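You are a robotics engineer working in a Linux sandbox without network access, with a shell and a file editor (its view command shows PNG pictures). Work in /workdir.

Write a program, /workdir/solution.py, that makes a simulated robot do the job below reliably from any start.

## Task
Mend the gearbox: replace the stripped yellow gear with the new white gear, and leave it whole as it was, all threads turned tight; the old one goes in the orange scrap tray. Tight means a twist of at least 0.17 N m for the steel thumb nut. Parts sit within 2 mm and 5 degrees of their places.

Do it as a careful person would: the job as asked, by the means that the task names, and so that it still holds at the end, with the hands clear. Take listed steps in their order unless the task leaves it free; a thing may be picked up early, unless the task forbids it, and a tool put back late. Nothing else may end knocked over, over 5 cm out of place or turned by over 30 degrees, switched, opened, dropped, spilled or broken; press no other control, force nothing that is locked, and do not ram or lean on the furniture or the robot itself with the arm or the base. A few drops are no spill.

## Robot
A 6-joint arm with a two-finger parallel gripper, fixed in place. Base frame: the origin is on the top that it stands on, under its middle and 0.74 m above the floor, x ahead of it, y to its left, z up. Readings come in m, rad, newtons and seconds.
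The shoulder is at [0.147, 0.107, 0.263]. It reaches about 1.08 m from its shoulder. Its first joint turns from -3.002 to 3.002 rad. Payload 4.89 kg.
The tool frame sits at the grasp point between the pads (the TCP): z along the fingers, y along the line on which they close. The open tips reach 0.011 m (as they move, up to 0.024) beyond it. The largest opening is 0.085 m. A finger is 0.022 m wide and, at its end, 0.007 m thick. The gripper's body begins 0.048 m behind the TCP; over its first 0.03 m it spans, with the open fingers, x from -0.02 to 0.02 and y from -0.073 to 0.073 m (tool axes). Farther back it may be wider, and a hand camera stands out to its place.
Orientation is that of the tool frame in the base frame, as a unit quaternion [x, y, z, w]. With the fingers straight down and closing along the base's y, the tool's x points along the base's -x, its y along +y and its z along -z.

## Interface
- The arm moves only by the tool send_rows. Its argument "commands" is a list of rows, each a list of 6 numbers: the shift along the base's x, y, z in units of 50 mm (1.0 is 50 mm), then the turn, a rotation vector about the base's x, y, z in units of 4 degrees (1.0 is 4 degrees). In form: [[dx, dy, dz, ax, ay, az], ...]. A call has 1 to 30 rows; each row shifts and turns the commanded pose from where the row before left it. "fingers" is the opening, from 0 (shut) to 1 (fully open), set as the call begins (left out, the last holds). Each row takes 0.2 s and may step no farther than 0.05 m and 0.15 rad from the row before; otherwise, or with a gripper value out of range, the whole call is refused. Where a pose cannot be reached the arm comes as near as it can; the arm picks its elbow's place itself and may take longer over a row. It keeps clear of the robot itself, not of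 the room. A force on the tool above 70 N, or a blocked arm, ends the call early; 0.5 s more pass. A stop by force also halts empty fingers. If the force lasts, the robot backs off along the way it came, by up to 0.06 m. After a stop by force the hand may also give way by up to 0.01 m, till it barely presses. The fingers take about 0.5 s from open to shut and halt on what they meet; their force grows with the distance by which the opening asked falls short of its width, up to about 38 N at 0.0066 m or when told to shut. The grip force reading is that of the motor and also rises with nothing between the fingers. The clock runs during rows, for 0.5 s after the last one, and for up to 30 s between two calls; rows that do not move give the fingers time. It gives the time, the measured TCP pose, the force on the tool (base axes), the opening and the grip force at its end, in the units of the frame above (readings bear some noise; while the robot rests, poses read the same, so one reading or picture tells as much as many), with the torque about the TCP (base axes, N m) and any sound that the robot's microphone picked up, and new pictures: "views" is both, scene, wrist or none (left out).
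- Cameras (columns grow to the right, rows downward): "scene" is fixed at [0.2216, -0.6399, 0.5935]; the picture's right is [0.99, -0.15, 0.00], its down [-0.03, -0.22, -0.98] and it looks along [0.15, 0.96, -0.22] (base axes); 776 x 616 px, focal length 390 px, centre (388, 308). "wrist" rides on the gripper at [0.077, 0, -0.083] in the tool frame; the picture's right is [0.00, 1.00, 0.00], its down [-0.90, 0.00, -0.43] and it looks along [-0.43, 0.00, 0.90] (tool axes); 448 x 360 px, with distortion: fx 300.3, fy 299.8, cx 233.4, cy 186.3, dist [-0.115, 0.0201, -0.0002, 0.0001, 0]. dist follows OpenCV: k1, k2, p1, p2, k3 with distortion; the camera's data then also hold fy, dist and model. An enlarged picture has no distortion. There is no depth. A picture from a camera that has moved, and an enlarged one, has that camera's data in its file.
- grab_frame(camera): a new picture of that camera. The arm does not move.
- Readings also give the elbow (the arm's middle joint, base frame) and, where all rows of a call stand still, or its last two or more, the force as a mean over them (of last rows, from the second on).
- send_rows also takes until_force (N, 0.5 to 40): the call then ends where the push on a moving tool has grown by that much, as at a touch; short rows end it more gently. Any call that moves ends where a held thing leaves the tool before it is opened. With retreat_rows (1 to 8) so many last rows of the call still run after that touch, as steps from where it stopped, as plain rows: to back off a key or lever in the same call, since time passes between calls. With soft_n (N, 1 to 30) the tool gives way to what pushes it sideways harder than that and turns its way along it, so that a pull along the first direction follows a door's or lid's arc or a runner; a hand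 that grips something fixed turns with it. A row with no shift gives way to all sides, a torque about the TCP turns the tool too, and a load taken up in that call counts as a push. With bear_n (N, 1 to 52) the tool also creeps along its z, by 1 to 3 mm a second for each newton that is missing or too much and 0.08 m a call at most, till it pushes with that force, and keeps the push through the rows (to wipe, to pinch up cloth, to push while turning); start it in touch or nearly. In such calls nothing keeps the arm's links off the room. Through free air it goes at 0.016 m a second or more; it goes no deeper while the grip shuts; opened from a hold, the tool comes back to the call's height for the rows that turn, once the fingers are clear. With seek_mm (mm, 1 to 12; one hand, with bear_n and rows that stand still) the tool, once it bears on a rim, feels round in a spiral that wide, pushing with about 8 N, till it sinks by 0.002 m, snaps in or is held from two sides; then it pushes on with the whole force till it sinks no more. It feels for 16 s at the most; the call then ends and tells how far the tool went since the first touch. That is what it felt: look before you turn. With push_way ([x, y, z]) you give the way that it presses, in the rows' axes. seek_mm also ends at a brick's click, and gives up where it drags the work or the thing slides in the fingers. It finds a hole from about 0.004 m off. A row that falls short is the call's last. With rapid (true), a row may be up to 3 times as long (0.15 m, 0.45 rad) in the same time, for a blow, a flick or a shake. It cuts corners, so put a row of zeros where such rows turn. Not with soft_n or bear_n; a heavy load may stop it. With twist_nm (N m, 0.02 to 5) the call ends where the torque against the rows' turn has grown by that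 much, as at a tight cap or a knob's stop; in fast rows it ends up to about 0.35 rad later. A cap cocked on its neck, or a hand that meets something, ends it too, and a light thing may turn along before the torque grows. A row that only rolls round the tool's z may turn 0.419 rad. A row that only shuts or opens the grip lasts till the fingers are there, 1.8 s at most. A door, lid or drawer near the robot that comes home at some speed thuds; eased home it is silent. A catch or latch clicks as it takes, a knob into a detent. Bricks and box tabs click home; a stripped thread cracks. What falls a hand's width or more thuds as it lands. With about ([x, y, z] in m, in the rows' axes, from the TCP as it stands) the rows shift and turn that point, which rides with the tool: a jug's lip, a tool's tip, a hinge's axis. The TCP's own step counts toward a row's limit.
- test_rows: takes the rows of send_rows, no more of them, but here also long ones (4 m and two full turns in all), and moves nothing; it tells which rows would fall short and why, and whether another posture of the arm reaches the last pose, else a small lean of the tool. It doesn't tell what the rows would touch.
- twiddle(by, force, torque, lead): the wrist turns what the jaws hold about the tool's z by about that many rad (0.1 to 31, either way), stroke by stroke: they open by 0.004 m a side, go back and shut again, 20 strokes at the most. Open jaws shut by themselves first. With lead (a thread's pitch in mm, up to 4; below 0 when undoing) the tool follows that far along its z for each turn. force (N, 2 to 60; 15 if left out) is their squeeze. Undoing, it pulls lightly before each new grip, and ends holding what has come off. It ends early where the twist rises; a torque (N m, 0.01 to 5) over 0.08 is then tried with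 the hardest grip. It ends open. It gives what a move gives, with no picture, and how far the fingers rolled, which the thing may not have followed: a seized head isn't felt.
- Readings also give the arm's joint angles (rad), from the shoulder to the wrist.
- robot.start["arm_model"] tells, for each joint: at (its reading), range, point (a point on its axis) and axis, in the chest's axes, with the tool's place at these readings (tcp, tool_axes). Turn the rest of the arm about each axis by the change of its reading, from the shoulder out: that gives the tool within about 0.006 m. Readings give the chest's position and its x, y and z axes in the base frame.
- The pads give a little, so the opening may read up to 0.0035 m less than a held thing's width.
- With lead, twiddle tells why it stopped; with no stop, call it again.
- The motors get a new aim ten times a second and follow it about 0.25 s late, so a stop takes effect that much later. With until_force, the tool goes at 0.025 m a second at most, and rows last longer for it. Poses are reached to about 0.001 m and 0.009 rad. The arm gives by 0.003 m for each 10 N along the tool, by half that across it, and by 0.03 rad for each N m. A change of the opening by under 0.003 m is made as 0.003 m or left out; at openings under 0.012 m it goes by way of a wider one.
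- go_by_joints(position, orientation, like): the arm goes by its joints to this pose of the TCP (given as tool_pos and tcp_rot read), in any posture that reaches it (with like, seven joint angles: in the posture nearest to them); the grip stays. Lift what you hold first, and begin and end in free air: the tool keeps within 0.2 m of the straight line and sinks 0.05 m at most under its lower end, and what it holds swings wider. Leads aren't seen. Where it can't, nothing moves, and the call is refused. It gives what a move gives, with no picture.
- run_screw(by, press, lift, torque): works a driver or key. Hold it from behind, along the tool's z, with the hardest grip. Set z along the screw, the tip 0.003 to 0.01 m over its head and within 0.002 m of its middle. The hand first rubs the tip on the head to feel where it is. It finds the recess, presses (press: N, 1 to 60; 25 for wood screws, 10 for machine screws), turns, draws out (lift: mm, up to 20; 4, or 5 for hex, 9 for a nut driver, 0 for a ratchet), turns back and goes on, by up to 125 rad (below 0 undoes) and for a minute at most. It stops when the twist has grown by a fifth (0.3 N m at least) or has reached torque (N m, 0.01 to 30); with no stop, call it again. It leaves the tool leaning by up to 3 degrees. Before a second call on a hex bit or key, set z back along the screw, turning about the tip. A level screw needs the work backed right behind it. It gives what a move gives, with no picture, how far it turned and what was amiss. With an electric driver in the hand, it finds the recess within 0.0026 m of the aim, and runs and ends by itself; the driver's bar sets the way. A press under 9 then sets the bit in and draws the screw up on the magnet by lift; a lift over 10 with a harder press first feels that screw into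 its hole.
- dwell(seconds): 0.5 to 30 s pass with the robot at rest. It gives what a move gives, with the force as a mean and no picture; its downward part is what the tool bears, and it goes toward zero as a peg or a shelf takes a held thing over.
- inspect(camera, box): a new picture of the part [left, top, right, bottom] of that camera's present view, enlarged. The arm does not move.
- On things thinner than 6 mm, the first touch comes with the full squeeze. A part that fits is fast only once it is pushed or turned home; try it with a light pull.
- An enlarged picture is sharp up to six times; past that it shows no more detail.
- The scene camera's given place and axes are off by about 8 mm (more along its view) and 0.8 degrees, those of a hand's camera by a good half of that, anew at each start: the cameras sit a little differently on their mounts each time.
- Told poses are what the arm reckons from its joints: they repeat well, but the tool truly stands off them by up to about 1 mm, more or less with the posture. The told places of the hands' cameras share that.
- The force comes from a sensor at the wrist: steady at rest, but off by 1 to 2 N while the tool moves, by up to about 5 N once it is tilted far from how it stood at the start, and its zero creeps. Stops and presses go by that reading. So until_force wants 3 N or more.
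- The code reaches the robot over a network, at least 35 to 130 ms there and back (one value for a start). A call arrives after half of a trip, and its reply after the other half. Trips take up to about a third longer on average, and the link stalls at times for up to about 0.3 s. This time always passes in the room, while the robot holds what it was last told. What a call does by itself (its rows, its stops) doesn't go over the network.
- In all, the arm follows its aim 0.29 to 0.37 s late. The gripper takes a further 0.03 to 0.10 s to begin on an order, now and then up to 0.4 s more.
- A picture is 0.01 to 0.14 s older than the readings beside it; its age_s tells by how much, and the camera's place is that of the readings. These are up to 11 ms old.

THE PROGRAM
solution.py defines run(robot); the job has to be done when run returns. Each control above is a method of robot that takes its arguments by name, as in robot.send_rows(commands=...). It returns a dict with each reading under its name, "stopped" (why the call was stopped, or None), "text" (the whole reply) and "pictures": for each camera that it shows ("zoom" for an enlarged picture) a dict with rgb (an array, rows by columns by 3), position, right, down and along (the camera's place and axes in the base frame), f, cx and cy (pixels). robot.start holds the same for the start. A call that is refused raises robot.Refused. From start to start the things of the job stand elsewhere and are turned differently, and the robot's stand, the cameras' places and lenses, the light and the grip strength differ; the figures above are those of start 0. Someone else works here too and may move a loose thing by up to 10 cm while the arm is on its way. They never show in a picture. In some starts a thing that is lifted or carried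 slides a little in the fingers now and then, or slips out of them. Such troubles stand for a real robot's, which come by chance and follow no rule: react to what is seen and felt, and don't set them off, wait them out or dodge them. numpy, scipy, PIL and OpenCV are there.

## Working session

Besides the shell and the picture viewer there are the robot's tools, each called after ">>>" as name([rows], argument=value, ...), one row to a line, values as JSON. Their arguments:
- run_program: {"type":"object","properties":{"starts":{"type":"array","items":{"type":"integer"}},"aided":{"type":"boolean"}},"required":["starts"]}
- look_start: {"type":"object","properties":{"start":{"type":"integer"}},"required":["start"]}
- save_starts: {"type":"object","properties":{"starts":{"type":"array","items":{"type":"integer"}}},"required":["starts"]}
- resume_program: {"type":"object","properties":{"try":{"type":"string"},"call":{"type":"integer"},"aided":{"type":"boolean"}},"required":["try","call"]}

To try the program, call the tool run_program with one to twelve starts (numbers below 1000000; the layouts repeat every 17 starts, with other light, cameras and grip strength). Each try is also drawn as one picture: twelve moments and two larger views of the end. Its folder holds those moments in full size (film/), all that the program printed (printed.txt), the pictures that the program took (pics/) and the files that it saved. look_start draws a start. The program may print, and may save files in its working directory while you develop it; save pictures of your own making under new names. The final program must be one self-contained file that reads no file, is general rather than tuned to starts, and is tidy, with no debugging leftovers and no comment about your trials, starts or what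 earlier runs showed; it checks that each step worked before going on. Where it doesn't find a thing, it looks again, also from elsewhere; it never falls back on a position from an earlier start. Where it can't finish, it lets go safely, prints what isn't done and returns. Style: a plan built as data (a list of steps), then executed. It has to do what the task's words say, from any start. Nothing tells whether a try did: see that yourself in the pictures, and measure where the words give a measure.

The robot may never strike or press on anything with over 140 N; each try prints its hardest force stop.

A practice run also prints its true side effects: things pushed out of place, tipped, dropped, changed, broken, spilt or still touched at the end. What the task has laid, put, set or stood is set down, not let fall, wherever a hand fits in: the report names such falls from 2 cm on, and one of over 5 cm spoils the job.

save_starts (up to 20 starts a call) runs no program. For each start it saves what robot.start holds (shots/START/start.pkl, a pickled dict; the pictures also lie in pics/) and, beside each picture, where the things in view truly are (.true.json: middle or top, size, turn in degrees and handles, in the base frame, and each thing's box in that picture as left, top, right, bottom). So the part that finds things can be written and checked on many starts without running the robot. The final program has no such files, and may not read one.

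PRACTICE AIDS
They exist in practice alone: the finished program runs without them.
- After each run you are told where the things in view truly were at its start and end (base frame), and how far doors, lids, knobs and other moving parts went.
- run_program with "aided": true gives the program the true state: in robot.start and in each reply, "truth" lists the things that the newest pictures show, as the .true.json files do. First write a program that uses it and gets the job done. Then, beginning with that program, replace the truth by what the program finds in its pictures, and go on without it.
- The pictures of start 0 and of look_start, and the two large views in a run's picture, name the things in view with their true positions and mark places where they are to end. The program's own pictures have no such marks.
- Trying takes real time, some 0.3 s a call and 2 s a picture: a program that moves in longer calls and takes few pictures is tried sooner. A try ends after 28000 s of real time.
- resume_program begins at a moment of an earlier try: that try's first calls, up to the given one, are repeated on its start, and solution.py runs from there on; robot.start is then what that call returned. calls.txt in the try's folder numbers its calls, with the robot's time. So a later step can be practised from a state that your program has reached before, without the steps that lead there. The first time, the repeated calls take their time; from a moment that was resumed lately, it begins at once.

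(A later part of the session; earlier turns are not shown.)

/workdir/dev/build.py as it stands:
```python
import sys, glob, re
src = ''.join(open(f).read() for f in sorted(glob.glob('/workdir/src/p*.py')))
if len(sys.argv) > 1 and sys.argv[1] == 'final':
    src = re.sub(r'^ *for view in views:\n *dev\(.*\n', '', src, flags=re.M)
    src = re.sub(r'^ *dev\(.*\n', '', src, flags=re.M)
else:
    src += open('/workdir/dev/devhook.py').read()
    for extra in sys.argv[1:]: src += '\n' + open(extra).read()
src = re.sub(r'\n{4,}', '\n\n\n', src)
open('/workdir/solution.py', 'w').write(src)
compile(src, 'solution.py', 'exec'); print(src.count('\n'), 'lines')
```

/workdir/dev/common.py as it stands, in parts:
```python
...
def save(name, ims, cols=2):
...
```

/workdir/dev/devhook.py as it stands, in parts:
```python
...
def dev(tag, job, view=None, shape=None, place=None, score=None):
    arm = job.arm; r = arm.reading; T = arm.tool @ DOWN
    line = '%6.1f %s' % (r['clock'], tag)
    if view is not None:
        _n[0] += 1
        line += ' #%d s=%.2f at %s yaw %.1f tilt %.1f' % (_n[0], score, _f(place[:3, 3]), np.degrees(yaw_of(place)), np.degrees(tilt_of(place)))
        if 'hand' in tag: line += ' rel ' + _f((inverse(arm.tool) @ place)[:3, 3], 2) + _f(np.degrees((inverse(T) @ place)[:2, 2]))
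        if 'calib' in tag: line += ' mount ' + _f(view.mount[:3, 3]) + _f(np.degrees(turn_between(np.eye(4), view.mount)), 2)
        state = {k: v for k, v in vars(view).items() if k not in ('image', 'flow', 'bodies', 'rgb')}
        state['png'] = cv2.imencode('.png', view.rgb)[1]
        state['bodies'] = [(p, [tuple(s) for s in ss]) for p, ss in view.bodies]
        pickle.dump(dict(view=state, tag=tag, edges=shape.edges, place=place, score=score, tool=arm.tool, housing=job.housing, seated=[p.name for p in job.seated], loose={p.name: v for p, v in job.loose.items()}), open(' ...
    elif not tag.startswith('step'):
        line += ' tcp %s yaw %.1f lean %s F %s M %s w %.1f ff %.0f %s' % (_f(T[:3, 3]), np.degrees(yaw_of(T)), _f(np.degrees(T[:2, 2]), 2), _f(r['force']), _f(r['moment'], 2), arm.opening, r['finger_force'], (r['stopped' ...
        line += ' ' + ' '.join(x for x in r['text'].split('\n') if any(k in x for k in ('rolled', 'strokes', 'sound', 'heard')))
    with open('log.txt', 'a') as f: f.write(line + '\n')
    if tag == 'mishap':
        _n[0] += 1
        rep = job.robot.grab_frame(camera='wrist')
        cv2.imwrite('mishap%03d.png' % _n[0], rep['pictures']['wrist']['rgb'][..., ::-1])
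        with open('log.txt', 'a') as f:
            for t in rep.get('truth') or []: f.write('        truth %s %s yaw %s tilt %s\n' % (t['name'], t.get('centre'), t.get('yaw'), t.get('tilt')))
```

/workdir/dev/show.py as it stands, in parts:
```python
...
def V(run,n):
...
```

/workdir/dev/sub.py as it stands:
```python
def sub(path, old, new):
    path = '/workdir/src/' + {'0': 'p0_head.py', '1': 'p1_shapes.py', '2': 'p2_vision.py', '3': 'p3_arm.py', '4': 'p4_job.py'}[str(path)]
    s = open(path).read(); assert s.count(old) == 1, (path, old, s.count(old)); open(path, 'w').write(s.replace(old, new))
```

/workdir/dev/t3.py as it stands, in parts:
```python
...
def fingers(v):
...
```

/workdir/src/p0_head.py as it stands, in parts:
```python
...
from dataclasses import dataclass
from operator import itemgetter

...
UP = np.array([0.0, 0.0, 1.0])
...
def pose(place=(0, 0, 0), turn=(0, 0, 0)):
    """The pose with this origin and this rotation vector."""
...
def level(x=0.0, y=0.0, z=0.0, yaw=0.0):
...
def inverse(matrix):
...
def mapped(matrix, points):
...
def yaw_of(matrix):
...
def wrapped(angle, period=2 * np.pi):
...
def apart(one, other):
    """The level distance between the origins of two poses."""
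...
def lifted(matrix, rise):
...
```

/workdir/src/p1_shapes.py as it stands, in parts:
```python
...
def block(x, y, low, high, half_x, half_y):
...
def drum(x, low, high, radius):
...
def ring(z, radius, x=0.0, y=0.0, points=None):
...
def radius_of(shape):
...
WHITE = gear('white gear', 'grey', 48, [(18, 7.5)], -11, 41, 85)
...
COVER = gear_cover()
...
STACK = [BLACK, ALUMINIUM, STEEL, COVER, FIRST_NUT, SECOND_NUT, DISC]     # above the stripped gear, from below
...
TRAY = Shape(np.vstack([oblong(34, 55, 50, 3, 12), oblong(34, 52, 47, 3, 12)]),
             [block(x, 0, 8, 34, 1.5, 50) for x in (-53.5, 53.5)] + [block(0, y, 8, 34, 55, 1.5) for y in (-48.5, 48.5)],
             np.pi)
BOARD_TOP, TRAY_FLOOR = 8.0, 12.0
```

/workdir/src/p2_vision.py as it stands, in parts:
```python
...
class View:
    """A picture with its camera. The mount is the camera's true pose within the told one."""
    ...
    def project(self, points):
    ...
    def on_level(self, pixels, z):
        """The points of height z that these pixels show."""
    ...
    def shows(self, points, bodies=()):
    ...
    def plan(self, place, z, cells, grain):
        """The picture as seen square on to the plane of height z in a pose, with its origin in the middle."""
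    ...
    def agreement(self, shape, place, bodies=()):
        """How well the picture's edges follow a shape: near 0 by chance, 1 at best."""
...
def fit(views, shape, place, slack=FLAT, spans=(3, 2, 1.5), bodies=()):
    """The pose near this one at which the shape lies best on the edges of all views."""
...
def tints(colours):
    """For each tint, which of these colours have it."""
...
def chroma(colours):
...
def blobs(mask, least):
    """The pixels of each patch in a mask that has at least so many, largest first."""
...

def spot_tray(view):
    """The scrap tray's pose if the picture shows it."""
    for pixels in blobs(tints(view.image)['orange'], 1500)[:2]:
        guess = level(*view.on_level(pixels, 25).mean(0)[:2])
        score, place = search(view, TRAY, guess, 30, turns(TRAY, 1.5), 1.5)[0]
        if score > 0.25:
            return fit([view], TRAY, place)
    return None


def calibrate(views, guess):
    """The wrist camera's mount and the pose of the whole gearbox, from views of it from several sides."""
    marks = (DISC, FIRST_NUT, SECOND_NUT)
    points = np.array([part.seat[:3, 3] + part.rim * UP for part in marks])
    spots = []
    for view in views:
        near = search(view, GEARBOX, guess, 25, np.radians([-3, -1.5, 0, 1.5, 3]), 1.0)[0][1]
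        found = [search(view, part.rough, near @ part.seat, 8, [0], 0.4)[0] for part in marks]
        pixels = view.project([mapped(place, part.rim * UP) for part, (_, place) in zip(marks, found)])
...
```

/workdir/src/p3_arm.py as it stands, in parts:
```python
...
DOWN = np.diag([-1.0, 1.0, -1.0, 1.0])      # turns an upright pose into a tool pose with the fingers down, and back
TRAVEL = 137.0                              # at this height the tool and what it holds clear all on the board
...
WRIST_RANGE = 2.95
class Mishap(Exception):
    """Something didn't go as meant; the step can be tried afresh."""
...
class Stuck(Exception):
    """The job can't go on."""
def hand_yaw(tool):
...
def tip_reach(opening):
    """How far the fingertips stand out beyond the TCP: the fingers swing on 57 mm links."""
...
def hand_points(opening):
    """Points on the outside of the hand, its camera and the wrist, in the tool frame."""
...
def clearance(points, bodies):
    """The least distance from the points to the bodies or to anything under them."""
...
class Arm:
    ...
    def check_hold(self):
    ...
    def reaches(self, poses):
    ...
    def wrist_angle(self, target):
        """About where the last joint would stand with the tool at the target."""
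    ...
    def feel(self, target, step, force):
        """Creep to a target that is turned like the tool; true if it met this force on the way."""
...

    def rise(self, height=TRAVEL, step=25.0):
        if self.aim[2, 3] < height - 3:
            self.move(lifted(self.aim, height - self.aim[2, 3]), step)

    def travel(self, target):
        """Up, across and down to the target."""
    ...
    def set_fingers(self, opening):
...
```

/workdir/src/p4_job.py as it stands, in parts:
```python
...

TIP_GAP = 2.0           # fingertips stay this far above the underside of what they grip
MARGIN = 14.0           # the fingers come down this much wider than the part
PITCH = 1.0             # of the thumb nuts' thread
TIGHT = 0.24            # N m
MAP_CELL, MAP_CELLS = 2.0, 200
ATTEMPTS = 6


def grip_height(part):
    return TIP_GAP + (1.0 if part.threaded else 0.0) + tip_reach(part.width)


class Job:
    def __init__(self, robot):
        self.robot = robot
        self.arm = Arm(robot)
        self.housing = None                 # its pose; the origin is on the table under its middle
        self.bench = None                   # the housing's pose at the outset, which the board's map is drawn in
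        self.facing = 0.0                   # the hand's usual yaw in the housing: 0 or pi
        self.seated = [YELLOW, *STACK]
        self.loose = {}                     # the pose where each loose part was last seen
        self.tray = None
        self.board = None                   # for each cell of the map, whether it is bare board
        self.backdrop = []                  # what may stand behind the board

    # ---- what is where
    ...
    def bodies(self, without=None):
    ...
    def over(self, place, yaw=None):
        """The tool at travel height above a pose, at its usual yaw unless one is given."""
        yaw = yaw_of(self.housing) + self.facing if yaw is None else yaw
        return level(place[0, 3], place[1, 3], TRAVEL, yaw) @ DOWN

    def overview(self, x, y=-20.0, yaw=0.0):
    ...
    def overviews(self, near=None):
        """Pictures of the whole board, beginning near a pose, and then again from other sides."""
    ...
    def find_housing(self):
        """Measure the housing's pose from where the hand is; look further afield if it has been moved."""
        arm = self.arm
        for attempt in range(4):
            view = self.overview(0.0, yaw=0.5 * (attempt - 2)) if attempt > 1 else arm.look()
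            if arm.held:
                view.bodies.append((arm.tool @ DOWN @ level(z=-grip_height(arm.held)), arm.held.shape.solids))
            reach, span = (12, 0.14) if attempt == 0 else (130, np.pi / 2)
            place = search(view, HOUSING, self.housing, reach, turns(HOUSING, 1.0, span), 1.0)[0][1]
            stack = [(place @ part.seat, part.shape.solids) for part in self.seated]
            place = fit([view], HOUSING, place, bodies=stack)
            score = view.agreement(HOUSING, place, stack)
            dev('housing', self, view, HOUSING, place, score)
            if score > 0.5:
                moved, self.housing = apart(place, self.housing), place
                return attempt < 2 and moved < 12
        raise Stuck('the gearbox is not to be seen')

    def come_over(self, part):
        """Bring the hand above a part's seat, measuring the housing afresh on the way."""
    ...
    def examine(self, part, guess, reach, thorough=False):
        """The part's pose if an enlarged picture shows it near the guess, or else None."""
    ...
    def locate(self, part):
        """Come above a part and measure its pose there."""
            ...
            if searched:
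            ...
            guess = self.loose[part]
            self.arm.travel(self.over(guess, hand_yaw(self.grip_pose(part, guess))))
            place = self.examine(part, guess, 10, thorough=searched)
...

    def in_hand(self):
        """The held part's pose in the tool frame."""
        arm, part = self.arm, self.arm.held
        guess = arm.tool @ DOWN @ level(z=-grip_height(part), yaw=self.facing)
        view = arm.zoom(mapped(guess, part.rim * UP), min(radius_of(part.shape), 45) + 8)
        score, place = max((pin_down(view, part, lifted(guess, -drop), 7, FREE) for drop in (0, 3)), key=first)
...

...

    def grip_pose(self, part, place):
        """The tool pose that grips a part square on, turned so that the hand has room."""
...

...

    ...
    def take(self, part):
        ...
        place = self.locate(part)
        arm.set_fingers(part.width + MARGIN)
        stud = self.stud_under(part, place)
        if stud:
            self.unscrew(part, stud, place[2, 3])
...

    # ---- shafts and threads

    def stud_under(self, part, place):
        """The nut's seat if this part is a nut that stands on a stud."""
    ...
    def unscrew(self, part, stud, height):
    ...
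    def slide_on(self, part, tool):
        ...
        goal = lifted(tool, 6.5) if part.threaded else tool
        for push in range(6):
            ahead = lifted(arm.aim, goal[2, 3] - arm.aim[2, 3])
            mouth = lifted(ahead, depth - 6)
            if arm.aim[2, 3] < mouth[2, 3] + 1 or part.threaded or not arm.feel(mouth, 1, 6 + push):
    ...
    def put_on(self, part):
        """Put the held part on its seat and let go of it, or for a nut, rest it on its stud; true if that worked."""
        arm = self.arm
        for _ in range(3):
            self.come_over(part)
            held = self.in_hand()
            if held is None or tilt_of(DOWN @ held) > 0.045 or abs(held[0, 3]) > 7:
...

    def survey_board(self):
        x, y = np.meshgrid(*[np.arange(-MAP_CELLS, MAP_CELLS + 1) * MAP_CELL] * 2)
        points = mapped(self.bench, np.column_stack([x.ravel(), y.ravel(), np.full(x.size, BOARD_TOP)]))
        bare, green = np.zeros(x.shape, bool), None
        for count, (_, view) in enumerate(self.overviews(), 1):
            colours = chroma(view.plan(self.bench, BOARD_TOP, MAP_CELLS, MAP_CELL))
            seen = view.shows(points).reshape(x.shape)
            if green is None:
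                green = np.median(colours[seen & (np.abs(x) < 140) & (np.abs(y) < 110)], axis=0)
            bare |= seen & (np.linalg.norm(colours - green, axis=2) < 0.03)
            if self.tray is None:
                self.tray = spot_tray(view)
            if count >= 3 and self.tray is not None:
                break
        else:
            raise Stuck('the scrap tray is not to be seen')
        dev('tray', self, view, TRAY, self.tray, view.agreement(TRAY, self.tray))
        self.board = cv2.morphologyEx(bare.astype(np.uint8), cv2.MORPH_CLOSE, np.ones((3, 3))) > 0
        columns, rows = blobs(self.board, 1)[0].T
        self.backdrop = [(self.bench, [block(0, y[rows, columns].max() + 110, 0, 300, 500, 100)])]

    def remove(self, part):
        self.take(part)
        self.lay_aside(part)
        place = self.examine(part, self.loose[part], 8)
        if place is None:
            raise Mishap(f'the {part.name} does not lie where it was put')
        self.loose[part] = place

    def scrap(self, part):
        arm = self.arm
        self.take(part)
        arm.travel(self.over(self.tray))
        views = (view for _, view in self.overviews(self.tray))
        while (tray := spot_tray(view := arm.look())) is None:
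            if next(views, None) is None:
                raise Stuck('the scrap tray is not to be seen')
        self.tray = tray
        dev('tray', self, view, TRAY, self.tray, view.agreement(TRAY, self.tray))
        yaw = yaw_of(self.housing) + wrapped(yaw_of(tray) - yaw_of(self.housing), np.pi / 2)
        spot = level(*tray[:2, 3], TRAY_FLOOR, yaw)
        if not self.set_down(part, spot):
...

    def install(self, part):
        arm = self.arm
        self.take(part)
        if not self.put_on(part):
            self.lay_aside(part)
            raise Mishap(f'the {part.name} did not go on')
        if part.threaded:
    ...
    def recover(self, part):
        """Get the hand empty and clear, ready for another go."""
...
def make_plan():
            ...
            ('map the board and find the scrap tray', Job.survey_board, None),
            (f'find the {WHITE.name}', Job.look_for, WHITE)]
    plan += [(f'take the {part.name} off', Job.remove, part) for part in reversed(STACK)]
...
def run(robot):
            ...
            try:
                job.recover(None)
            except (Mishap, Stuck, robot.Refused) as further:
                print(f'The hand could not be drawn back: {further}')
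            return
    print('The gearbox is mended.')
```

View /workdir/v/a.png

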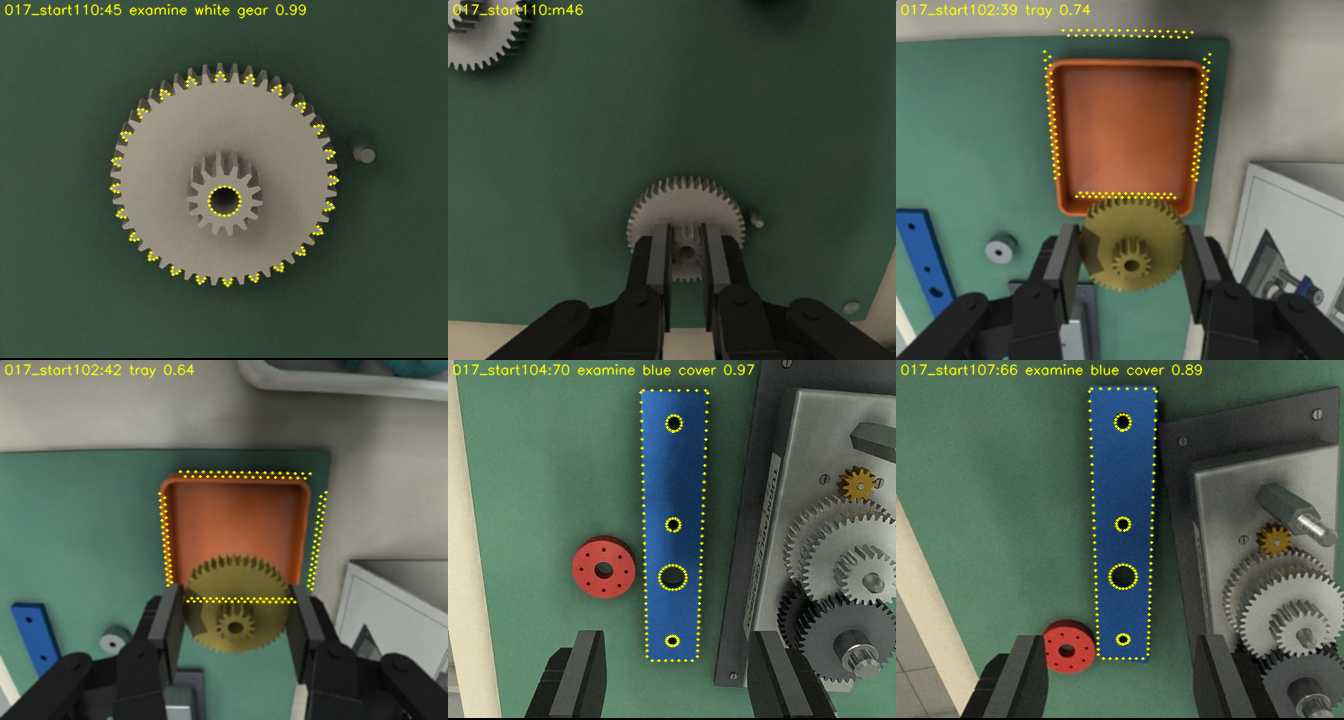

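```bash
cd /workdir; for s in 106 108 109; do grep -v "housing #" runs/017_start$s/log.txt | awk -v s=$s '/gripped/{g=$0} /mishap/{print s, substr(g,1,70); print substr($0,1,60); n=1; next} /truth/{if(n&&($0~/alum|cover|steel output/))t=t" | "$0; next} n==1{print t; t=""; n=2} n>=2&&n<8&&/examine|spots/{print substr($0,1,100); n++} /gripped/{n=0}' | sed 's/  */ /g' | cut -c1-260; done; for s in 105 109; do grep "thumb nut\|do up" runs/017_start$s/log.txt | sed -n '/step put the first/,$p' | sed 's/lean.*ff//' | cut -c1-150; done
```

```text
106 619.5 gripped aluminium gear tcp [533.7 96.3 82.6] yaw -1.0 lean [0.2
 628.1 mishap tcp [705.1 44.5 74.7] yaw -0.2 lean [-0.00 -0.
 | truth aluminium gear [0.705, 0.045, 0.017] yaw 14.0 tilt 0 | truth steel output gear [0.635, -0.015, 0.022] yaw 0.0 tilt 0 | truth blue gear cover [0.444, -0.003, 0.012] yaw 0.0 tilt 0
 633.1 examine aluminium gear #38 s=0.99 at [704.5 45.4 8.0] yaw -3.1 tilt 0.0
106 642.0 gripped aluminium gear tcp [704.5 45.2 31.5] yaw -0.8 lean [0.3
 643.7 mishap tcp [704.1 45.3 82.2] yaw -0.8 lean [0.12 0.23
 | truth aluminium gear [0.704, 0.043, 0.017] yaw 13.0 tilt 0 | truth steel output gear [0.635, -0.015, 0.022] yaw 0.0 tilt 0 | truth blue gear cover [0.444, -0.003, 0.012] yaw 0.0 tilt 0
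 648.6 examine aluminium gear #40 s=0.99 at [704.1 44.0 8.0] yaw -4.3 tilt 0.0
108 559.7 gripped blue cover tcp [545.1 95.2 103.5] yaw -0.3 lean [0.23 0
 561.1 mishap tcp [544.8 95.2 136.6] yaw -0.3 lean [0.23 0.2
 | truth aluminium gear [0.533, 0.095, 0.068] yaw 0.0 tilt 0 | truth steel output gear [0.563, 0.095, 0.082] yaw 0.0 tilt 0 | truth blue gear cover [0.545, 0.095, 0.082] yaw 0.0 tilt 0
 564.4 examine blue cover #32 s=0.91 at [544.8 95.4 78.2] yaw -0.3 tilt 0.0
108 572.8 gripped blue cover tcp [545.0 95.2 103.1] yaw -0.3 lean [0.23 0
 574.2 mishap tcp [545.0 95.5 137.0] yaw -0.3 lean [0.12 0.2
 | truth aluminium gear [0.533, 0.095, 0.068] yaw 0.0 tilt 0 | truth steel output gear [0.563, 0.095, 0.082] yaw 0.0 tilt 0 | truth blue gear cover [0.544, 0.095, 0.082] yaw 0.0 tilt 0
 577.2 examine blue cover #34 s=0.91 at [545.3 95.4 78.2] yaw -0.1 tilt 0.0
109 604.3 gripped steel gear tcp [562.6 95.6 91.5] yaw -0.0 lean [0.00 0.
 606.0 mishap tcp [562.7 96.3 136.7] yaw 0.0 lean [-0.11 0.1
 | truth aluminium gear [0.534, 0.095, 0.068] yaw 0.0 tilt 0 | truth steel output gear [0.563, 0.095, 0.082] yaw -1.0 tilt 0 | truth blue gear cover [0.445, -0.014, 0.012] yaw 0.0 tilt 0
 609.3 examine steel gear #35 s=0.76 at [562.5 95.7 68.3] yaw -1.1 tilt 0.0
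 916.0 step put the first thumb nut on
 918.5 examine first thumb nut #70 s=0.99 at [403.5 93.5 7.8] yaw -5.4 tilt 0.0
 927.8 gripped first thumb nut tcp [404.0 93.0 35.2] yaw 0.1  36  
 935.4 in hand first thumb nut #72 s=0.90 at [483.0 93.3 109.9] yaw -5.2 tilt 0.5 rel [-0.03 -0.55 27.33][-0.0 0.5]
 940.2 push 0 -0.5 first thumb nut tcp [483.1 94.6 119.1] yaw 0.1  37 stopped in row 13: the force on the tool changed by as much as was ask 
 990.9 do up tcp [482.5 94.3 118.4] yaw -139.3  0  fingers rolled: 14.992 strokes: 6
1056.0 do up tcp [482.7 94.8 114.2] yaw -139.9  0  fingers rolled: 14.992 strokes: 6
1125.2 do up tcp [482.2 94.8 111.5] yaw 29.9  0 the twist at the wrist rose to the torque asked for fingers rolled: 10.804 strokes: 7
1147.3 do up tcp [480.7 95.2 113.1] yaw -6.5  0 the twist at the wrist rose to the torque asked for fingers rolled: 0.0 strokes: 2
1153.8 examine first thumb nut #77 s=0.87 at [480.6 94.5 85.8] yaw -5.9 tilt 0.0
1153.8 step put the second thumb nut on
1156.6 examine second thumb nut #78 s=0.98 at [683.6 34.4 7.8] yaw -4.7 tilt 0.0
1165.9 gripped second thumb nut tcp [683.6 34.2 34.7] yaw -0.5  37  
1174.9 in hand second thumb nut #80 s=0.89 at [600.9 93.8 110.3] yaw -4.3 tilt 1.8 rel [-0.11 -0.77 26.65][0.2 1.8]
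1179.9 push 0 -0.5 second thumb nut tcp [600.5 93.9 118.4] yaw -0.3  36 stopped in row 14: the force on the tool changed by as much as was ask 
1230.2 do up tcp [600.8 93.8 115.6] yaw -139.5  0  fingers rolled: 14.992 strokes: 6
1295.7 do up tcp [601.0 93.8 112.9] yaw -139.3  0  fingers rolled: 14.992 strokes: 6
1347.4 do up tcp [601.4 93.8 112.3] yaw -50.3  0 the twist at the wrist rose to the torque asked for fingers rolled: 8.116 strokes: 5
1371.2 do up tcp [601.1 93.8 113.1] yaw -8.1  0 the twist at the wrist rose to the torque asked for fingers rolled: 0.105 strokes: 2
1378.3 examine second thumb nut #85 s=0.88 at [600.9 93.1 85.8] yaw -4.1 tilt 0.0
 936.4 step put the first thumb nut on
 938.8 examine first thumb nut #74 s=0.99 at [403.8 96.4 8.3] yaw -6.3 tilt 0.0
 948.3 gripped first thumb nut tcp [403.8 96.4 35.1] yaw -0.2  39  
 955.8 in hand first thumb nut #76 s=0.88 at [484.0 96.7 110.6] yaw -5.4 tilt 0.6 rel [-0.18 0.68 26.61][0.1 -0.3]
 960.4 push 0 -0.4 first thumb nut tcp [483.5 95.1 119.0] yaw 0.3  39 stopped in row 13: the force on the tool changed by as much as was ask 
1012.2 do up tcp [483.9 95.2 116.4] yaw -139.3  0  fingers rolled: 14.992 strokes: 6
1077.7 do up tcp [483.6 95.4 114.6] yaw -139.1  0  fingers rolled: 14.992 strokes: 6
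1128.2 do up tcp [483.2 96.5 113.4] yaw -50.2  0 the twist at the wrist rose to the torque asked for fingers rolled: 8.081 strokes: 5
1151.2 do up tcp [481.8 97.1 113.8] yaw -2.7  0 the twist at the wrist rose to the torque asked for fingers rolled: 0.0 strokes: 2
1157.3 examine first thumb nut #81 s=0.90 at [482.1 97.5 86.3] yaw -4.5 tilt 0.0
1157.3 step put the second thumb nut on
1160.0 examine second thumb nut #82 s=0.99 at [682.7 157.1 8.3] yaw -5.3 tilt 0.0
1169.1 gripped second thumb nut tcp [682.8 157.3 34.4] yaw -0.7  39  
1177.9 in hand second thumb nut #84 s=0.93 at [602.1 97.2 111.3] yaw -5.2 tilt 0.8 rel [-0.29 0.87 25.78][0.3 -0.7]
1182.7 push 0 -0.5 second thumb nut tcp [601.8 95.7 118.1] yaw -0.7  38 stopped in row 13: the force on the tool changed by as much as was ask 
1234.2 do up tcp [602.5 94.9 116.5] yaw -139.8  0  fingers rolled: 14.992 strokes: 6
1299.9 do up tcp [602.4 95.0 114.4] yaw -139.9  0  fingers rolled: 14.992 strokes: 6
1360.3 do up tcp [601.7 94.8 112.7] yaw -6.5  0 the twist at the wrist rose to the torque asked for fingers rolled: 9.25 strokes: 6
1382.6 do up tcp [602.4 94.9 112.6] yaw -3.3  0 the twist at the wrist rose to the torque asked for fingers rolled: 0.0 strokes: 2
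1389.5 examine second thumb nut #89 s=0.90 at [602.4 95.7 86.3] yaw -0.2 tilt 0.0
```

```bash
cd /workdir; python - <<'EOF'
import glob,cv2,numpy as np
ims=[]
for s in (110,104,112):
    fs=sorted(glob.glob(f'runs/017_start{s}/pics/*_wrist.png'))[7:10]
    ims.append(np.hstack([cv2.imread(f) for f in fs]))
cv2.imwrite('v/a.png',np.vstack(ims))
EOF
```

```text
(no output)
```

View /workdir/v/a.png

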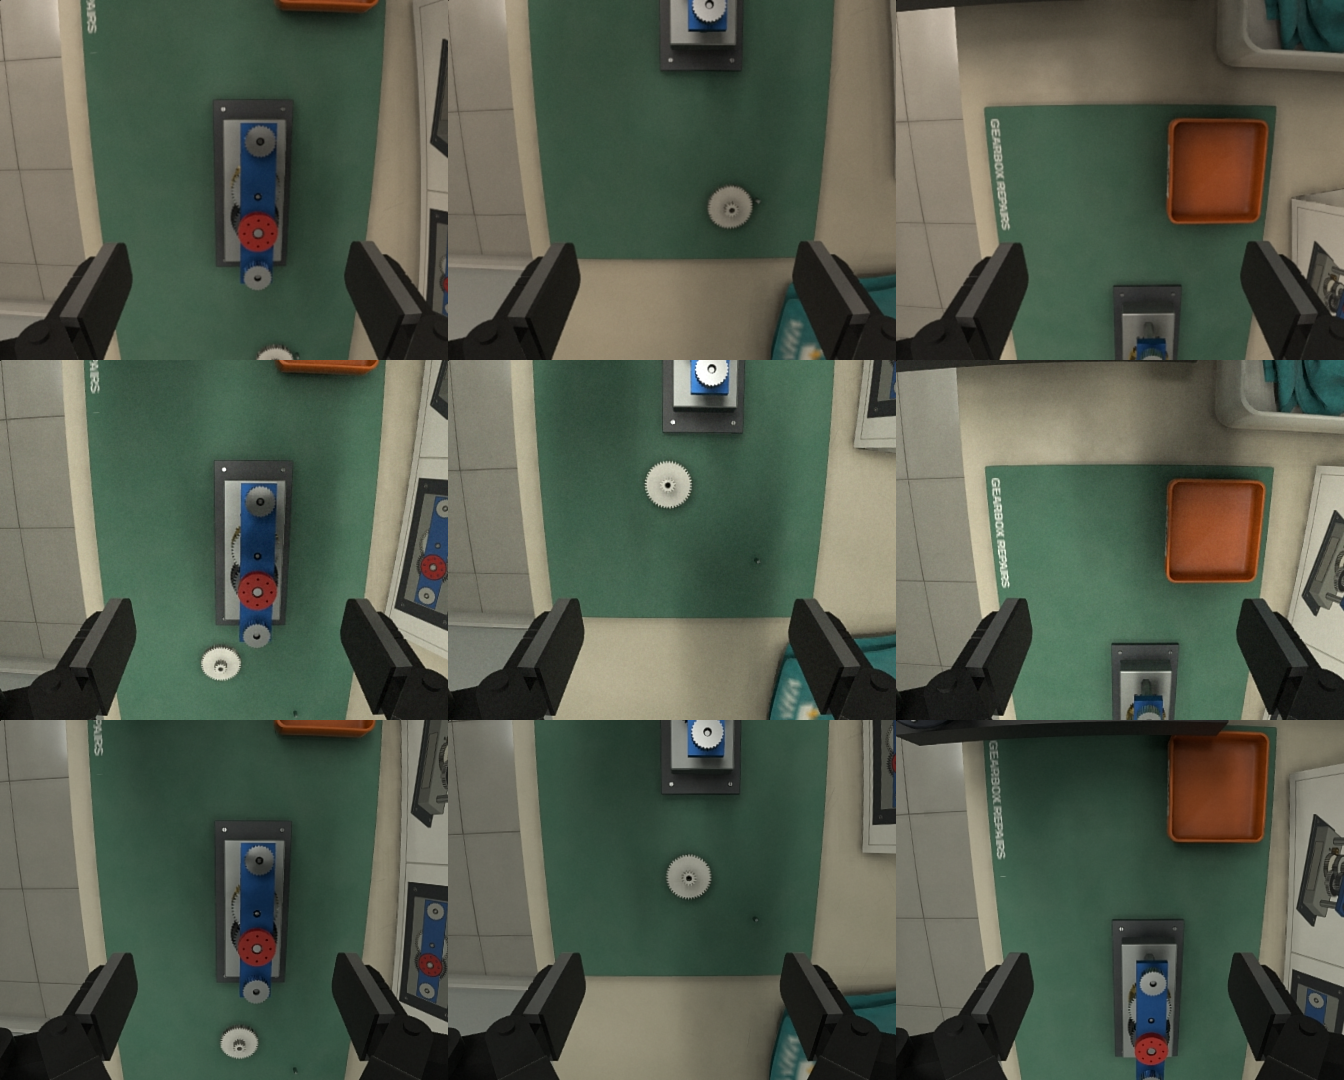

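```bash
cd /workdir; cat > dev/t6.py <<'EOF'
from show import *
import json
def P(f,mount):
    d=json.load(open(f[:-4]+'.json')); d['rgb']=cv2.imread(f)[...,::-1].copy(); v=View(d,mount)
    cam=pose((77,0,-83))@np.eye(4)
    return v
def spot_tray2(view):
    for pixels in blobs(tints(view.image)['orange'], 1500)[:2]:
        middle, sides, angle = cv2.minAreaRect(view.on_level(pixels, 33)[:, :2].astype(np.float32))
        place = level(*middle, 0, np.radians(angle + 90 * (sides[1] > sides[0])))
        return np.r_[middle, sides, angle], fit([view], TRAY, place)[:2,3], view.agreement(TRAY, fit([view], TRAY, place))
ims=[]
for s in range(101,113):
    run=f'017_start{s}'; v,d=V(run,2); H=d['place']; M=v.mount
    fs=sorted(glob.glob(f'/workdir/runs/{run}/pics/*_wrist.png'))[7:10]
    x, y = np.meshgrid(*[np.arange(-200, 201) * 2.0] * 2)
    points = mapped(H, np.column_stack([x.ravel(), y.ravel(), np.full(x.size, BOARD_TOP)]))
    bare=np.zeros(x.shape,bool); specks=bare.copy(); green=None
    for f in fs:
        view=P(f,M); plan=view.plan(H,BOARD_TOP,200,2.0); colours=chroma(plan)
        px=view.project(points); seen=(view.shows(points)&~((px[:,1]>225)&(np.abs(px[:,0]-236)>95))).reshape(x.shape)
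        if green is None: green = np.median(colours[seen & (np.abs(x) < 140) & (np.abs(y) < 110)], axis=0)
        b = seen & (np.linalg.norm(colours - green, axis=2) < 0.03)
        light=plan.sum(2); 
        contrast=(cv2.dilate(light,np.ones((3,3)))-cv2.erode(light,np.ones((3,3))))/(light+1)
        bare|=b; specks|=seen&(contrast>0.3)
    print(s,spot_tray2(view))
    bare=cv2.morphologyEx(bare.astype(np.uint8), cv2.MORPH_CLOSE, np.ones((3, 3))) > 0
    im=np.dstack([specks*255,bare*200,bare*0]).astype(np.uint8)[100:285,35:365][::-1]; ims.append(im)
save('a.png',ims,4)
EOF
cd dev; python t6.py
```

```text
101 (array([304.85, 163.7 , 109.97, 101.22,   0.71]), array([304.82, 164.  ]), 0.9629001392100918)
102 (array([303.78, 162.97, 101.61, 110.05,  89.64]), array([304.41, 163.72]), 0.9741950807129653)
103 (array([304.2 , 164.59, 102.01, 110.79,  89.96]), array([304.87, 165.46]), 0.9860775549165982)
104 (array([303.33, 163.83, 101.55, 110.4 ,  89.9 ]), array([303.4 , 164.43]), 0.9429198931744955)
105 (array([302.53, 163.82, 111.48, 101.64,   0.61]), array([302.78, 164.15]), 0.9567619291678419)
106 (array([305.38, 165.38, 101.5 , 111.17,  89.86]), array([305.34, 165.44]), 0.9818792443758019)
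107 (array([303.73, 164.24, 111.36, 101.92,   0.28]), array([303.94, 164.77]), 0.9594813030724838)
108 (array([305.1 , 164.24, 100.86, 110.2 ,  89.68]), array([305.59, 164.76]), 0.9835190352304568)
109 (array([303.35, 165.17, 110.16, 101.  ,   0.32]), array([303.56, 165.52]), 0.9533073560260322)
110 (array([305.02, 163.98, 111.45, 102.71,   0.64]), array([304.75, 164.46]), 0.9595569075002158)
111 (array([303.85, 163.59, 110.45, 101.38,   0.15]), array([304.16, 164.11]), 0.9306900019545573)
112 (array([ 164.2 , -254.71,  110.94,  101.31,   89.98]), array([ 164.61, -254.7 ]), 0.8750391988941072)
```

View /workdir/v/a.png

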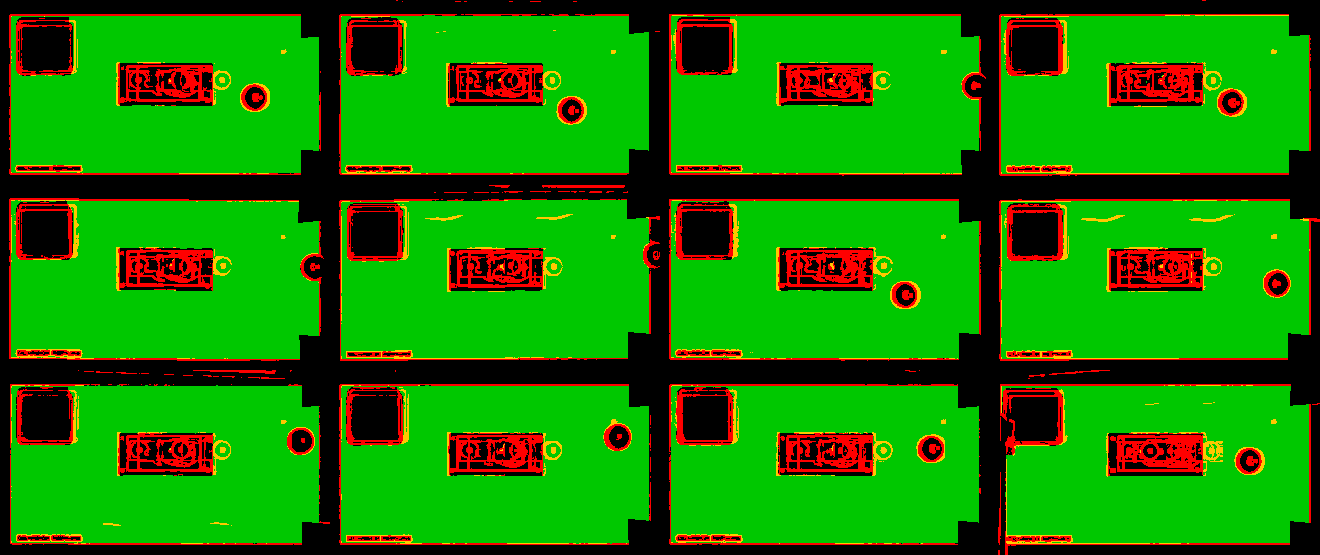

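```bash
cd /workdir; cp -r src src_017; PYTHONPATH=dev python - <<'EOF'
from sub import sub
def cut(path, start, end, new):
    p='/workdir/src/'+path; s=open(p).read(); a=s.index(start); b=s.index(end,a) if end else len(s); open(p,'w').write(s[:a]+new+s[b:])
cut('p2_vision.py','def spot_tray','def calibrate','''def spot_tray(view):
    """The scrap tray's pose if the picture shows the whole of it."""
    for pixels in blobs(tints(view.image)['orange'], 1500)[:2]:
        middle, sides, angle = cv2.minAreaRect(view.on_level(pixels, 33)[:, :2].astype(np.float32))
        if np.abs(np.sort(sides) - (101, 111)).max() < 7:
            return fit([view], TRAY, level(*middle, 0, np.radians(angle + 90 * (sides[1] > sides[0]))))
    return None


''')
sub(3,'''    def rise(self''','''    def wiggle(self, radius):
        """Press down lightly and circle, so that a held part finds its way past an edge."""
        circle = ring(-1.5, radius, points=8)[:, :3].tolist()
        self.follow([level(*shift) @ self.aim for shift in [circle[0]] + 2 * circle + [(0, 0, -1.5)]], until_force=14)

    def rise(self''')
cut('p4_job.py','TIP_GAP','def grip_height','''TIP_GAP = 2.0           # fingertips stay this far above the underside of what they grip
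MARGIN = 14.0           # the fingers come down this much wider than the part,
TIGHT_MARGIN = 6.0      # or this much where there is little room
GAPS = (18, 10, 3)      # round the parts laid aside: the widest that there is room for
PITCH = 1.0             # of the thumb nuts' thread
TIGHT = 0.24            # N m
MAP_CELL, MAP_CELLS = 2.0, 200
ATTEMPTS = 8

# tool: its pose; offset: how far along the part it grips; room: the least distance from the hand to other things
Grip = namedtuple('Grip', 'tool opening offset room')


''')
sub(4,'''        self.tray = None
        self.board = None                   # for each cell of the map, whether it is bare board
        self.backdrop = []                  # what may stand behind the board
''','''        self.kept = {}                      # the spot kept free for each part that is yet to come off
        self.offset = 0.0                   # how far from its middle the held part is gripped
        self.tray = None
        self.board = None                   # for each cell of the map, whether it is bare board
        self.in_reach = {}                  # for points of the board, whether the arm gets there
        self.backdrop = []                  # what may stand behind the board
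        self.snags = []                     # what the fingers have met while reaching for the present part
''')
sub(4,'''        return level(place[0, 3], place[1, 3], TRAVEL, yaw) @ DOWN
''','''        return level(place[0, 3], place[1, 3], max(TRAVEL, place[2, 3] + 50), yaw) @ DOWN

    def holding(self, part, offset=0.0):
        """The tool's pose in a part that it grips at the usual yaw."""
        return level(offset, 0, grip_height(part), self.facing) @ DOWN

    def held_place(self):
        """Where the held part is if it hasn't slid in the fingers."""
        return self.arm.tool @ inverse(self.holding(self.arm.held, self.offset))

    def bare(self, points):
        """Which of these points lay over bare board at the outset."""
        cells = np.rint(mapped(inverse(self.bench), points)[:, :2] / MAP_CELL).astype(int) + MAP_CELLS
        return self.board[tuple(np.clip(cells, 0, 2 * MAP_CELLS).T[::-1])]
''')
sub(4,'''view.bodies.append((arm.tool @ DOWN @ level(z=-grip_height(arm.held)), arm.held.shape.solids))''','''view.bodies.append((self.held_place(), arm.held.shape.solids))''')
sub(4,'''hand_yaw(self.grip_pose(part, guess))''','''hand_yaw(self.best_grip(part, guess).tool)''')
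sub(4,'''        arm, part = self.arm, self.arm.held
        guess = arm.tool @ DOWN @ level(z=-grip_height(part), yaw=self.facing)
''','''        arm, part, guess = self.arm, self.arm.held, self.held_place()
''')
sub(4,'''    def in_hand(self):''','''    def find_tray(self):
        near = None if self.tray is None else level(*self.tray[:2, 3], 0, yaw_of(self.bench) + self.facing) @ level(70)
        for _, view in self.overviews(near):
            tray = spot_tray(view)
            if tray is not None:
                dev('tray', self, view, TRAY, tray, view.agreement(TRAY, tray))
                self.tray = tray
                return
        raise Stuck('the scrap tray is not to be seen')

    def in_hand(self):''')
cut('p4_job.py','    def grip_pose','    # ---- shafts','''    def best_grip(self, part, place):
        """The square grip on a loose part that has room for the hand and is nearest to the usual one."""
        if part is COVER:
            usual, stiffness = self.facing, 100
            ways = [(offset, 0.0) for offset in range(-60, 61, 10)] + [(0, turn) for turn in (-0.2, -0.1, 0.1, 0.2)]
        else:
            usual, stiffness = self.facing + yaw_of(self.housing) - yaw_of(place), 1
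            ways = [(0, turn) for turn in np.radians(np.arange(-165, 181, 15))]
        obstacles, rated = self.bodies(without=part) + self.backdrop + self.snags, []
        for (offset, turn), margin in product(ways, (MARGIN, TIGHT_MARGIN)):
            tool, opening = place @ level(offset, 0, grip_height(part), usual + turn) @ DOWN, part.width + margin
            room = clearance(mapped(tool, hand_points(opening)), obstacles)
            tips = [(x, side * (opening / 2 + y), tip_reach(opening))
                    for x in range(-12, 13, 3) for y in (2, 5, 8) for side in (-1, 1)]
            merit = (10 * min(room, 1.5) + min(room, 8) + margin + 20 * self.bare(mapped(tool, tips)).mean()
                     - abs(offset) / 2 - stiffness * abs(turn) - 40 * abs(tool[2, 1]))
            rated.append((abs(self.arm.wrist_angle(tool)) < WRIST_RANGE, merit, Grip(tool, opening, offset, room)))
        return max(rated, key=itemgetter(0, 1))[2]

    def drag_clear(self, part, place):
        """Press the shut fingers on a flat part that they have no room round, and slide it away from what is near."""
        arm, obstacles = self.arm, self.bodies(without=part) + self.snags
        outline = mapped(place, part.shape.edges[:, :3] * (1, 1, 0))
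        shift = max(ring(0, 30, points=12)[:, :3],
                    key=lambda shift: np.mean([clearance(piece + shift, obstacles) for piece in np.array_split(outline, 8)]))
        tool = level(*mapped(place, part.rim * UP) + tip_reach(0) * UP, yaw_of(self.housing) + self.facing) @ DOWN
        arm.set_fingers(0)
        arm.travel(lifted(tool, 15))
        if arm.feel(lifted(tool, -5), 1, 4):
            arm.feel(lifted(arm.aim, -2), 1, 15)
            arm.feel(level(*shift) @ arm.aim, 2, 15)
            self.loose[part], self.snags = level(*shift) @ place, []
        dev('dragged', self)
        arm.rise()

    def close_in(self, tool):
        """Bring the open fingers down round a part."""
        arm = self.arm
        arm.travel(tool @ level(z=-30))
        if arm.feel(tool, 4, 8) or (inverse(tool) @ arm.tool)[2, 3] < -2:
            tips = [arm.tool @ level(0, side * (arm.opening / 2 + 4), tip_reach(arm.opening)) for side in (-1, 1)]
            self.snags += [(tip @ DOWN, [block(0, 0, -5, 1, 8, 4)]) for tip in tips]
            raise Mishap('the fingers met something on their way down')

    def take(self, part):
        """Find a part, grip it and lift it clear."""
        arm = self.arm
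        place = self.locate(part)
        stud = self.stud_under(part, place)
        if stud or part in self.seated:
            grip = Grip(place @ self.holding(part), part.width + MARGIN, 0.0, np.inf)
        else:
            grip = self.best_grip(part, place)
        dev('grip offset %d opening %d room %.1f' % (grip.offset, grip.opening, grip.room), self)
        if part is COVER and grip.room < 1:
            self.drag_clear(part, place)
            raise Mishap(f'the fingers had no room round the {part.name}')
        arm.set_fingers(grip.opening)
        if stud:
            self.unscrew(part, stud, place[2, 3])
        else:
            self.close_in(grip.tool)
            arm.set_fingers(0)
        if abs(arm.opening - part.width) > 3:
            raise Mishap(f'the fingers missed the {part.name}')
        dev('gripped ' + part.name, self)
        arm.held, self.offset, self.snags = part, grip.offset, []
        self.loose[part] = place
        if part in self.seated:
            self.seated.remove(part)
        arm.rise(max(TRAVEL, arm.aim[2, 3] + 20), 12.0)
        del self.loose[part]

    def reachable(self, x, y):
        """Whether the arm can work all round this point of the board."""
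        corners = list(product(*[(40 * ((value - 20) // 40), 40 * ((value - 20) // 40) + 80) for value in (x, y)]))
        for corner in corners:
            if corner not in self.in_reach:
                tool = self.over(self.bench @ level(*corner))
                self.in_reach[corner] = self.arm.reaches([tool, lifted(tool, 30 - TRAVEL)])
            if not self.in_reach[corner]:
                return False
        return True

    def free_spot(self, part, gap, avoid=()):
        """The pose nearest to its seat where a part lies on bare board with this gap round it and the fingers."""
        half = np.array([radius_of(part.shape) + 2, part.width / 2 + 16])
        bare = cv2.erode(self.board.astype(np.uint8), np.ones(2 * (half[::-1] / MAP_CELL).astype(int) + 1))
        grid = [(x, y) for x in range(-280, 281, 10) for y in range(-200, 201, 10)
                if bare[int(y / MAP_CELL) + MAP_CELLS, int(x / MAP_CELL) + MAP_CELLS]]
        footprint = [(x * half[0], y * half[1], 0) for x in np.linspace(-1, 1, 13) for y in np.linspace(-1, 1, 9)]
        points = np.vstack([footprint, mapped(self.holding(part), hand_points(part.width + MARGIN))])
        obstacles = self.bodies(without=part) + self.backdrop + [(spot, [drum(0, 0, 30, 30)]) for spot in avoid]
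        obstacles += [(spot, other.shape.solids) for other, spot in self.kept.items() if other is not part]
        for x, y in sorted(grid, key=lambda point: apart(self.bench @ level(*point), self.housing @ part.seat)):
            spot = self.bench @ level(x, y, BOARD_TOP)
            if clearance(mapped(spot, points), obstacles) > gap and self.reachable(x, y):
                return spot
        return None

    def set_down(self, part, spot, leeway=5.5):
        """Lower the held part on to a spot and let go; false, and still holding it, if something lies there."""
        arm = self.arm
        tool = spot @ self.holding(part, self.offset)
        arm.travel(lifted(tool, 36))
        if arm.feel(lifted(tool, 10), 4, 8) or not arm.feel(lifted(tool, -4), 1, 4):
            return False
        dev('touch %.1f ' % (arm.tool[2, 3] - tool[2, 3]) + part.name, self)
        if arm.tool[2, 3] > tool[2, 3] + leeway:
            return False
        arm.set_fingers(part.width + 10)
        self.loose[part] = spot
        arm.rise()
        return True

    def lay_aside(self, part):
        self.arm.travel(self.over(level(*self.arm.aim[:2, 3])))
        avoid = []
        while len(avoid) < 5:
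            spot = next((spot for gap in GAPS if (spot := self.free_spot(part, gap, avoid)) is not None), None)
            if spot is None:
                break
            if self.set_down(part, spot, 5.5 + 2 * len(avoid)):
                self.kept.pop(part, None)
                return
            avoid.append(spot)
        raise Stuck(f'there is no room on the board for the {part.name}')

''')
sub(0,'from operator import','from itertools import product\nfrom operator import')
sub(4,'''        for push in range(6):
            ahead = lifted(arm.aim, goal[2, 3] - arm.aim[2, 3])
''','''        for push in range(5):
            if push:
                arm.wiggle(0.5 + 0.4 * push)
            ahead = lifted(arm.aim, goal[2, 3] - arm.aim[2, 3])
''')
sub(4,'''        for _ in range(3):
            self.come_over(part)
            held = self.in_hand()''','''        for _ in range(0 if self.offset else 3):
            self.come_over(part)
            held = self.in_hand()''')
cut('p4_job.py','    def survey_board','    def remove','''    def survey_board(self):
        x, y = np.meshgrid(*[np.arange(-MAP_CELLS, MAP_CELLS + 1) * MAP_CELL] * 2)
        points = mapped(self.bench, np.column_stack([x.ravel(), y.ravel(), np.full(x.size, BOARD_TOP)]))
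        plain, specks, green, patch = np.zeros(x.shape, bool), np.zeros(x.shape, bool), None, np.ones((3, 3))
        for _, view in islice(self.overviews(), 3):
            colours = view.plan(self.bench, BOARD_TOP, MAP_CELLS, MAP_CELL)
            seen, light = cv2.erode(view.shows(points).reshape(x.shape).astype(np.uint8), np.ones((7, 7))) > 0, colours.sum(2)
            if green is None:
                green = np.median(chroma(colours)[seen & (np.abs(x) < 140) & (np.abs(y) < 110)], axis=0)
            plain |= seen & (np.linalg.norm(chroma(colours) - green, axis=2) < 0.03)
            specks |= seen & (cv2.morphologyEx(light, cv2.MORPH_GRADIENT, patch) > 0.3 * light)
            if self.tray is None:
                self.tray = spot_tray(view)
        self.board = (cv2.morphologyEx(plain.astype(np.uint8), cv2.MORPH_CLOSE, patch) > 0) & ~specks
        columns, rows = blobs(self.board, 1)[0].T
        self.backdrop = [(self.bench, [block(0, y[rows, columns].max() + 112, 0, 300, 500, 100)])]
        dev('board', self)
        if self.tray is None:
            self.find_tray()

    def plan_spots(self):
        self.arm.travel(self.over(self.housing))
        for gap in GAPS:
            self.kept = {}
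            for part in sorted(STACK, key=lambda part: -radius_of(part.shape)):
                spot = self.free_spot(part, gap)
                if spot is not None:
                    self.kept[part] = spot
            dev('gap %d: ' % gap + str({part.name[:5]: (inverse(self.bench) @ spot)[:2, 3].round().tolist() for part, spot in self.kept.items()}), self)
            if len(self.kept) == len(STACK):
                return
        raise Stuck('there is too little room on the board for the parts')

''')
sub(0,'from itertools import product','from itertools import islice, product')
cut('p4_job.py','    def scrap','    def install','''    def scrap(self, part):
        self.take(part)
        self.find_tray()
        yaw = yaw_of(self.housing) + wrapped(yaw_of(self.tray) - yaw_of(self.housing), np.pi / 2)
        if not self.set_down(part, level(*self.tray[:2, 3], TRAY_FLOOR, yaw)):
            raise Mishap('something is in the way in the tray')
        place = self.examine(part, self.loose[part], 10)
        self.find_tray()
        if place is None or apart(place, self.tray) > 30:
            raise Mishap(f'the {part.name} does not lie in the tray')

''')
sub(4,'''        if not self.put_on(part):
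            self.lay_aside(part)
''','''        if not self.put_on(part):
''')
sub(4,'''            arm.set_fingers(part.width + MARGIN)
        arm.rise()
''','''            arm.set_fingers(part.width + TIGHT_MARGIN)
        arm.rise()

    def let_go(self):
        """Put down whatever is in the hand, if need be where it is, and draw back."""
        arm = self.arm
        with suppress(Mishap, Stuck):
            self.recover(None)
        if arm.held:
            with suppress(Mishap):
                arm.feel(lifted(arm.aim, -arm.aim[2, 3]), 2, 5)
        arm.set_fingers(arm.opening + 10)
        arm.rise(260)
''')
sub(4,'''            try:
                job.recover(None)
            except (Mishap, Stuck, robot.Refused) as further:
                print(f'The hand could not be drawn back: {further}')
''','''            with suppress(Mishap, robot.Refused):
                job.let_go()
''')
sub(4,'''Job.look_for, WHITE)]''','''Job.look_for, WHITE),
            ('choose where to lay the parts', Job.plan_spots, None)]''')
EOF
python - <<'EOF'
s=open('/workdir/dev/devhook.py').read()
s=s.replace("    if tag == 'mishap':","    if tag == 'board': cv2.imwrite('board.png', job.board[::-1].astype(np.uint8) * 255)\n    if tag == 'mishap':")
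open('/workdir/dev/devhook.py','w').write(s)
EOF
cat > dev/x_inject.py <<'EOF'
_rng = []
_follow, _slide = Arm.follow, Job.slide_on
_drops = {}
def _r(arm):
    if not _rng: _rng.append(np.random.default_rng(int(abs(arm.robot.start['tool_pos'][0]) * 1e4)))
    return _rng[0]
def follow(self, poses, **options):
    rng = _r(self)
    if self.held and not options and apart(poses[-1], self.aim) > 60 and _drops.get(self.held.name, 0) < 1 and rng.random() < P_DROP:
        k = int(rng.integers(0, len(poses) - 1)); part = self.held
        _drops[part.name] = 1
        if k: _follow(self, poses[:k])
        with open('log.txt', 'a') as f: f.write('INJECT drop %s at %s\n' % (part.name, self.aim[:3, 3].round()))
        self.held = None
        _follow(self, poses[k:k + 3], fingers=(part.width + 4) / 85)
        _follow(self, [self.aim] * 3, fingers=0)
        self.held = part; self.check_hold(); return False
    return _follow(self, poses, **options)
def slide_on(self, part, tool):
    rng = _r(self.arm)
    if rng.random() < P_OFF:
        a = rng.random() * 6.283; d = 0.7 + 0.8 * rng.random(); tool = level(d * np.cos(a), d * np.sin(a)) @ tool
        with open('log.txt', 'a') as f: f.write('INJECT offset %.1f %.1f\n' % (d * np.cos(a), d * np.sin(a)))
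    return _slide(self, part, tool)
Arm.follow, Job.slide_on = follow, slide_on
P_DROP, P_OFF = 0.25, 0.6
_print = print
def print(*a):
    with open('log.txt', 'a') as f: f.write('PRINT ' + ' '.join(map(str, a))[:150] + '\n')
    if 'again' not in a[0]: _print(a[0][:110])
EOF
python dev/build.py dev/x_inject.py
```

```text
1318 lines
```

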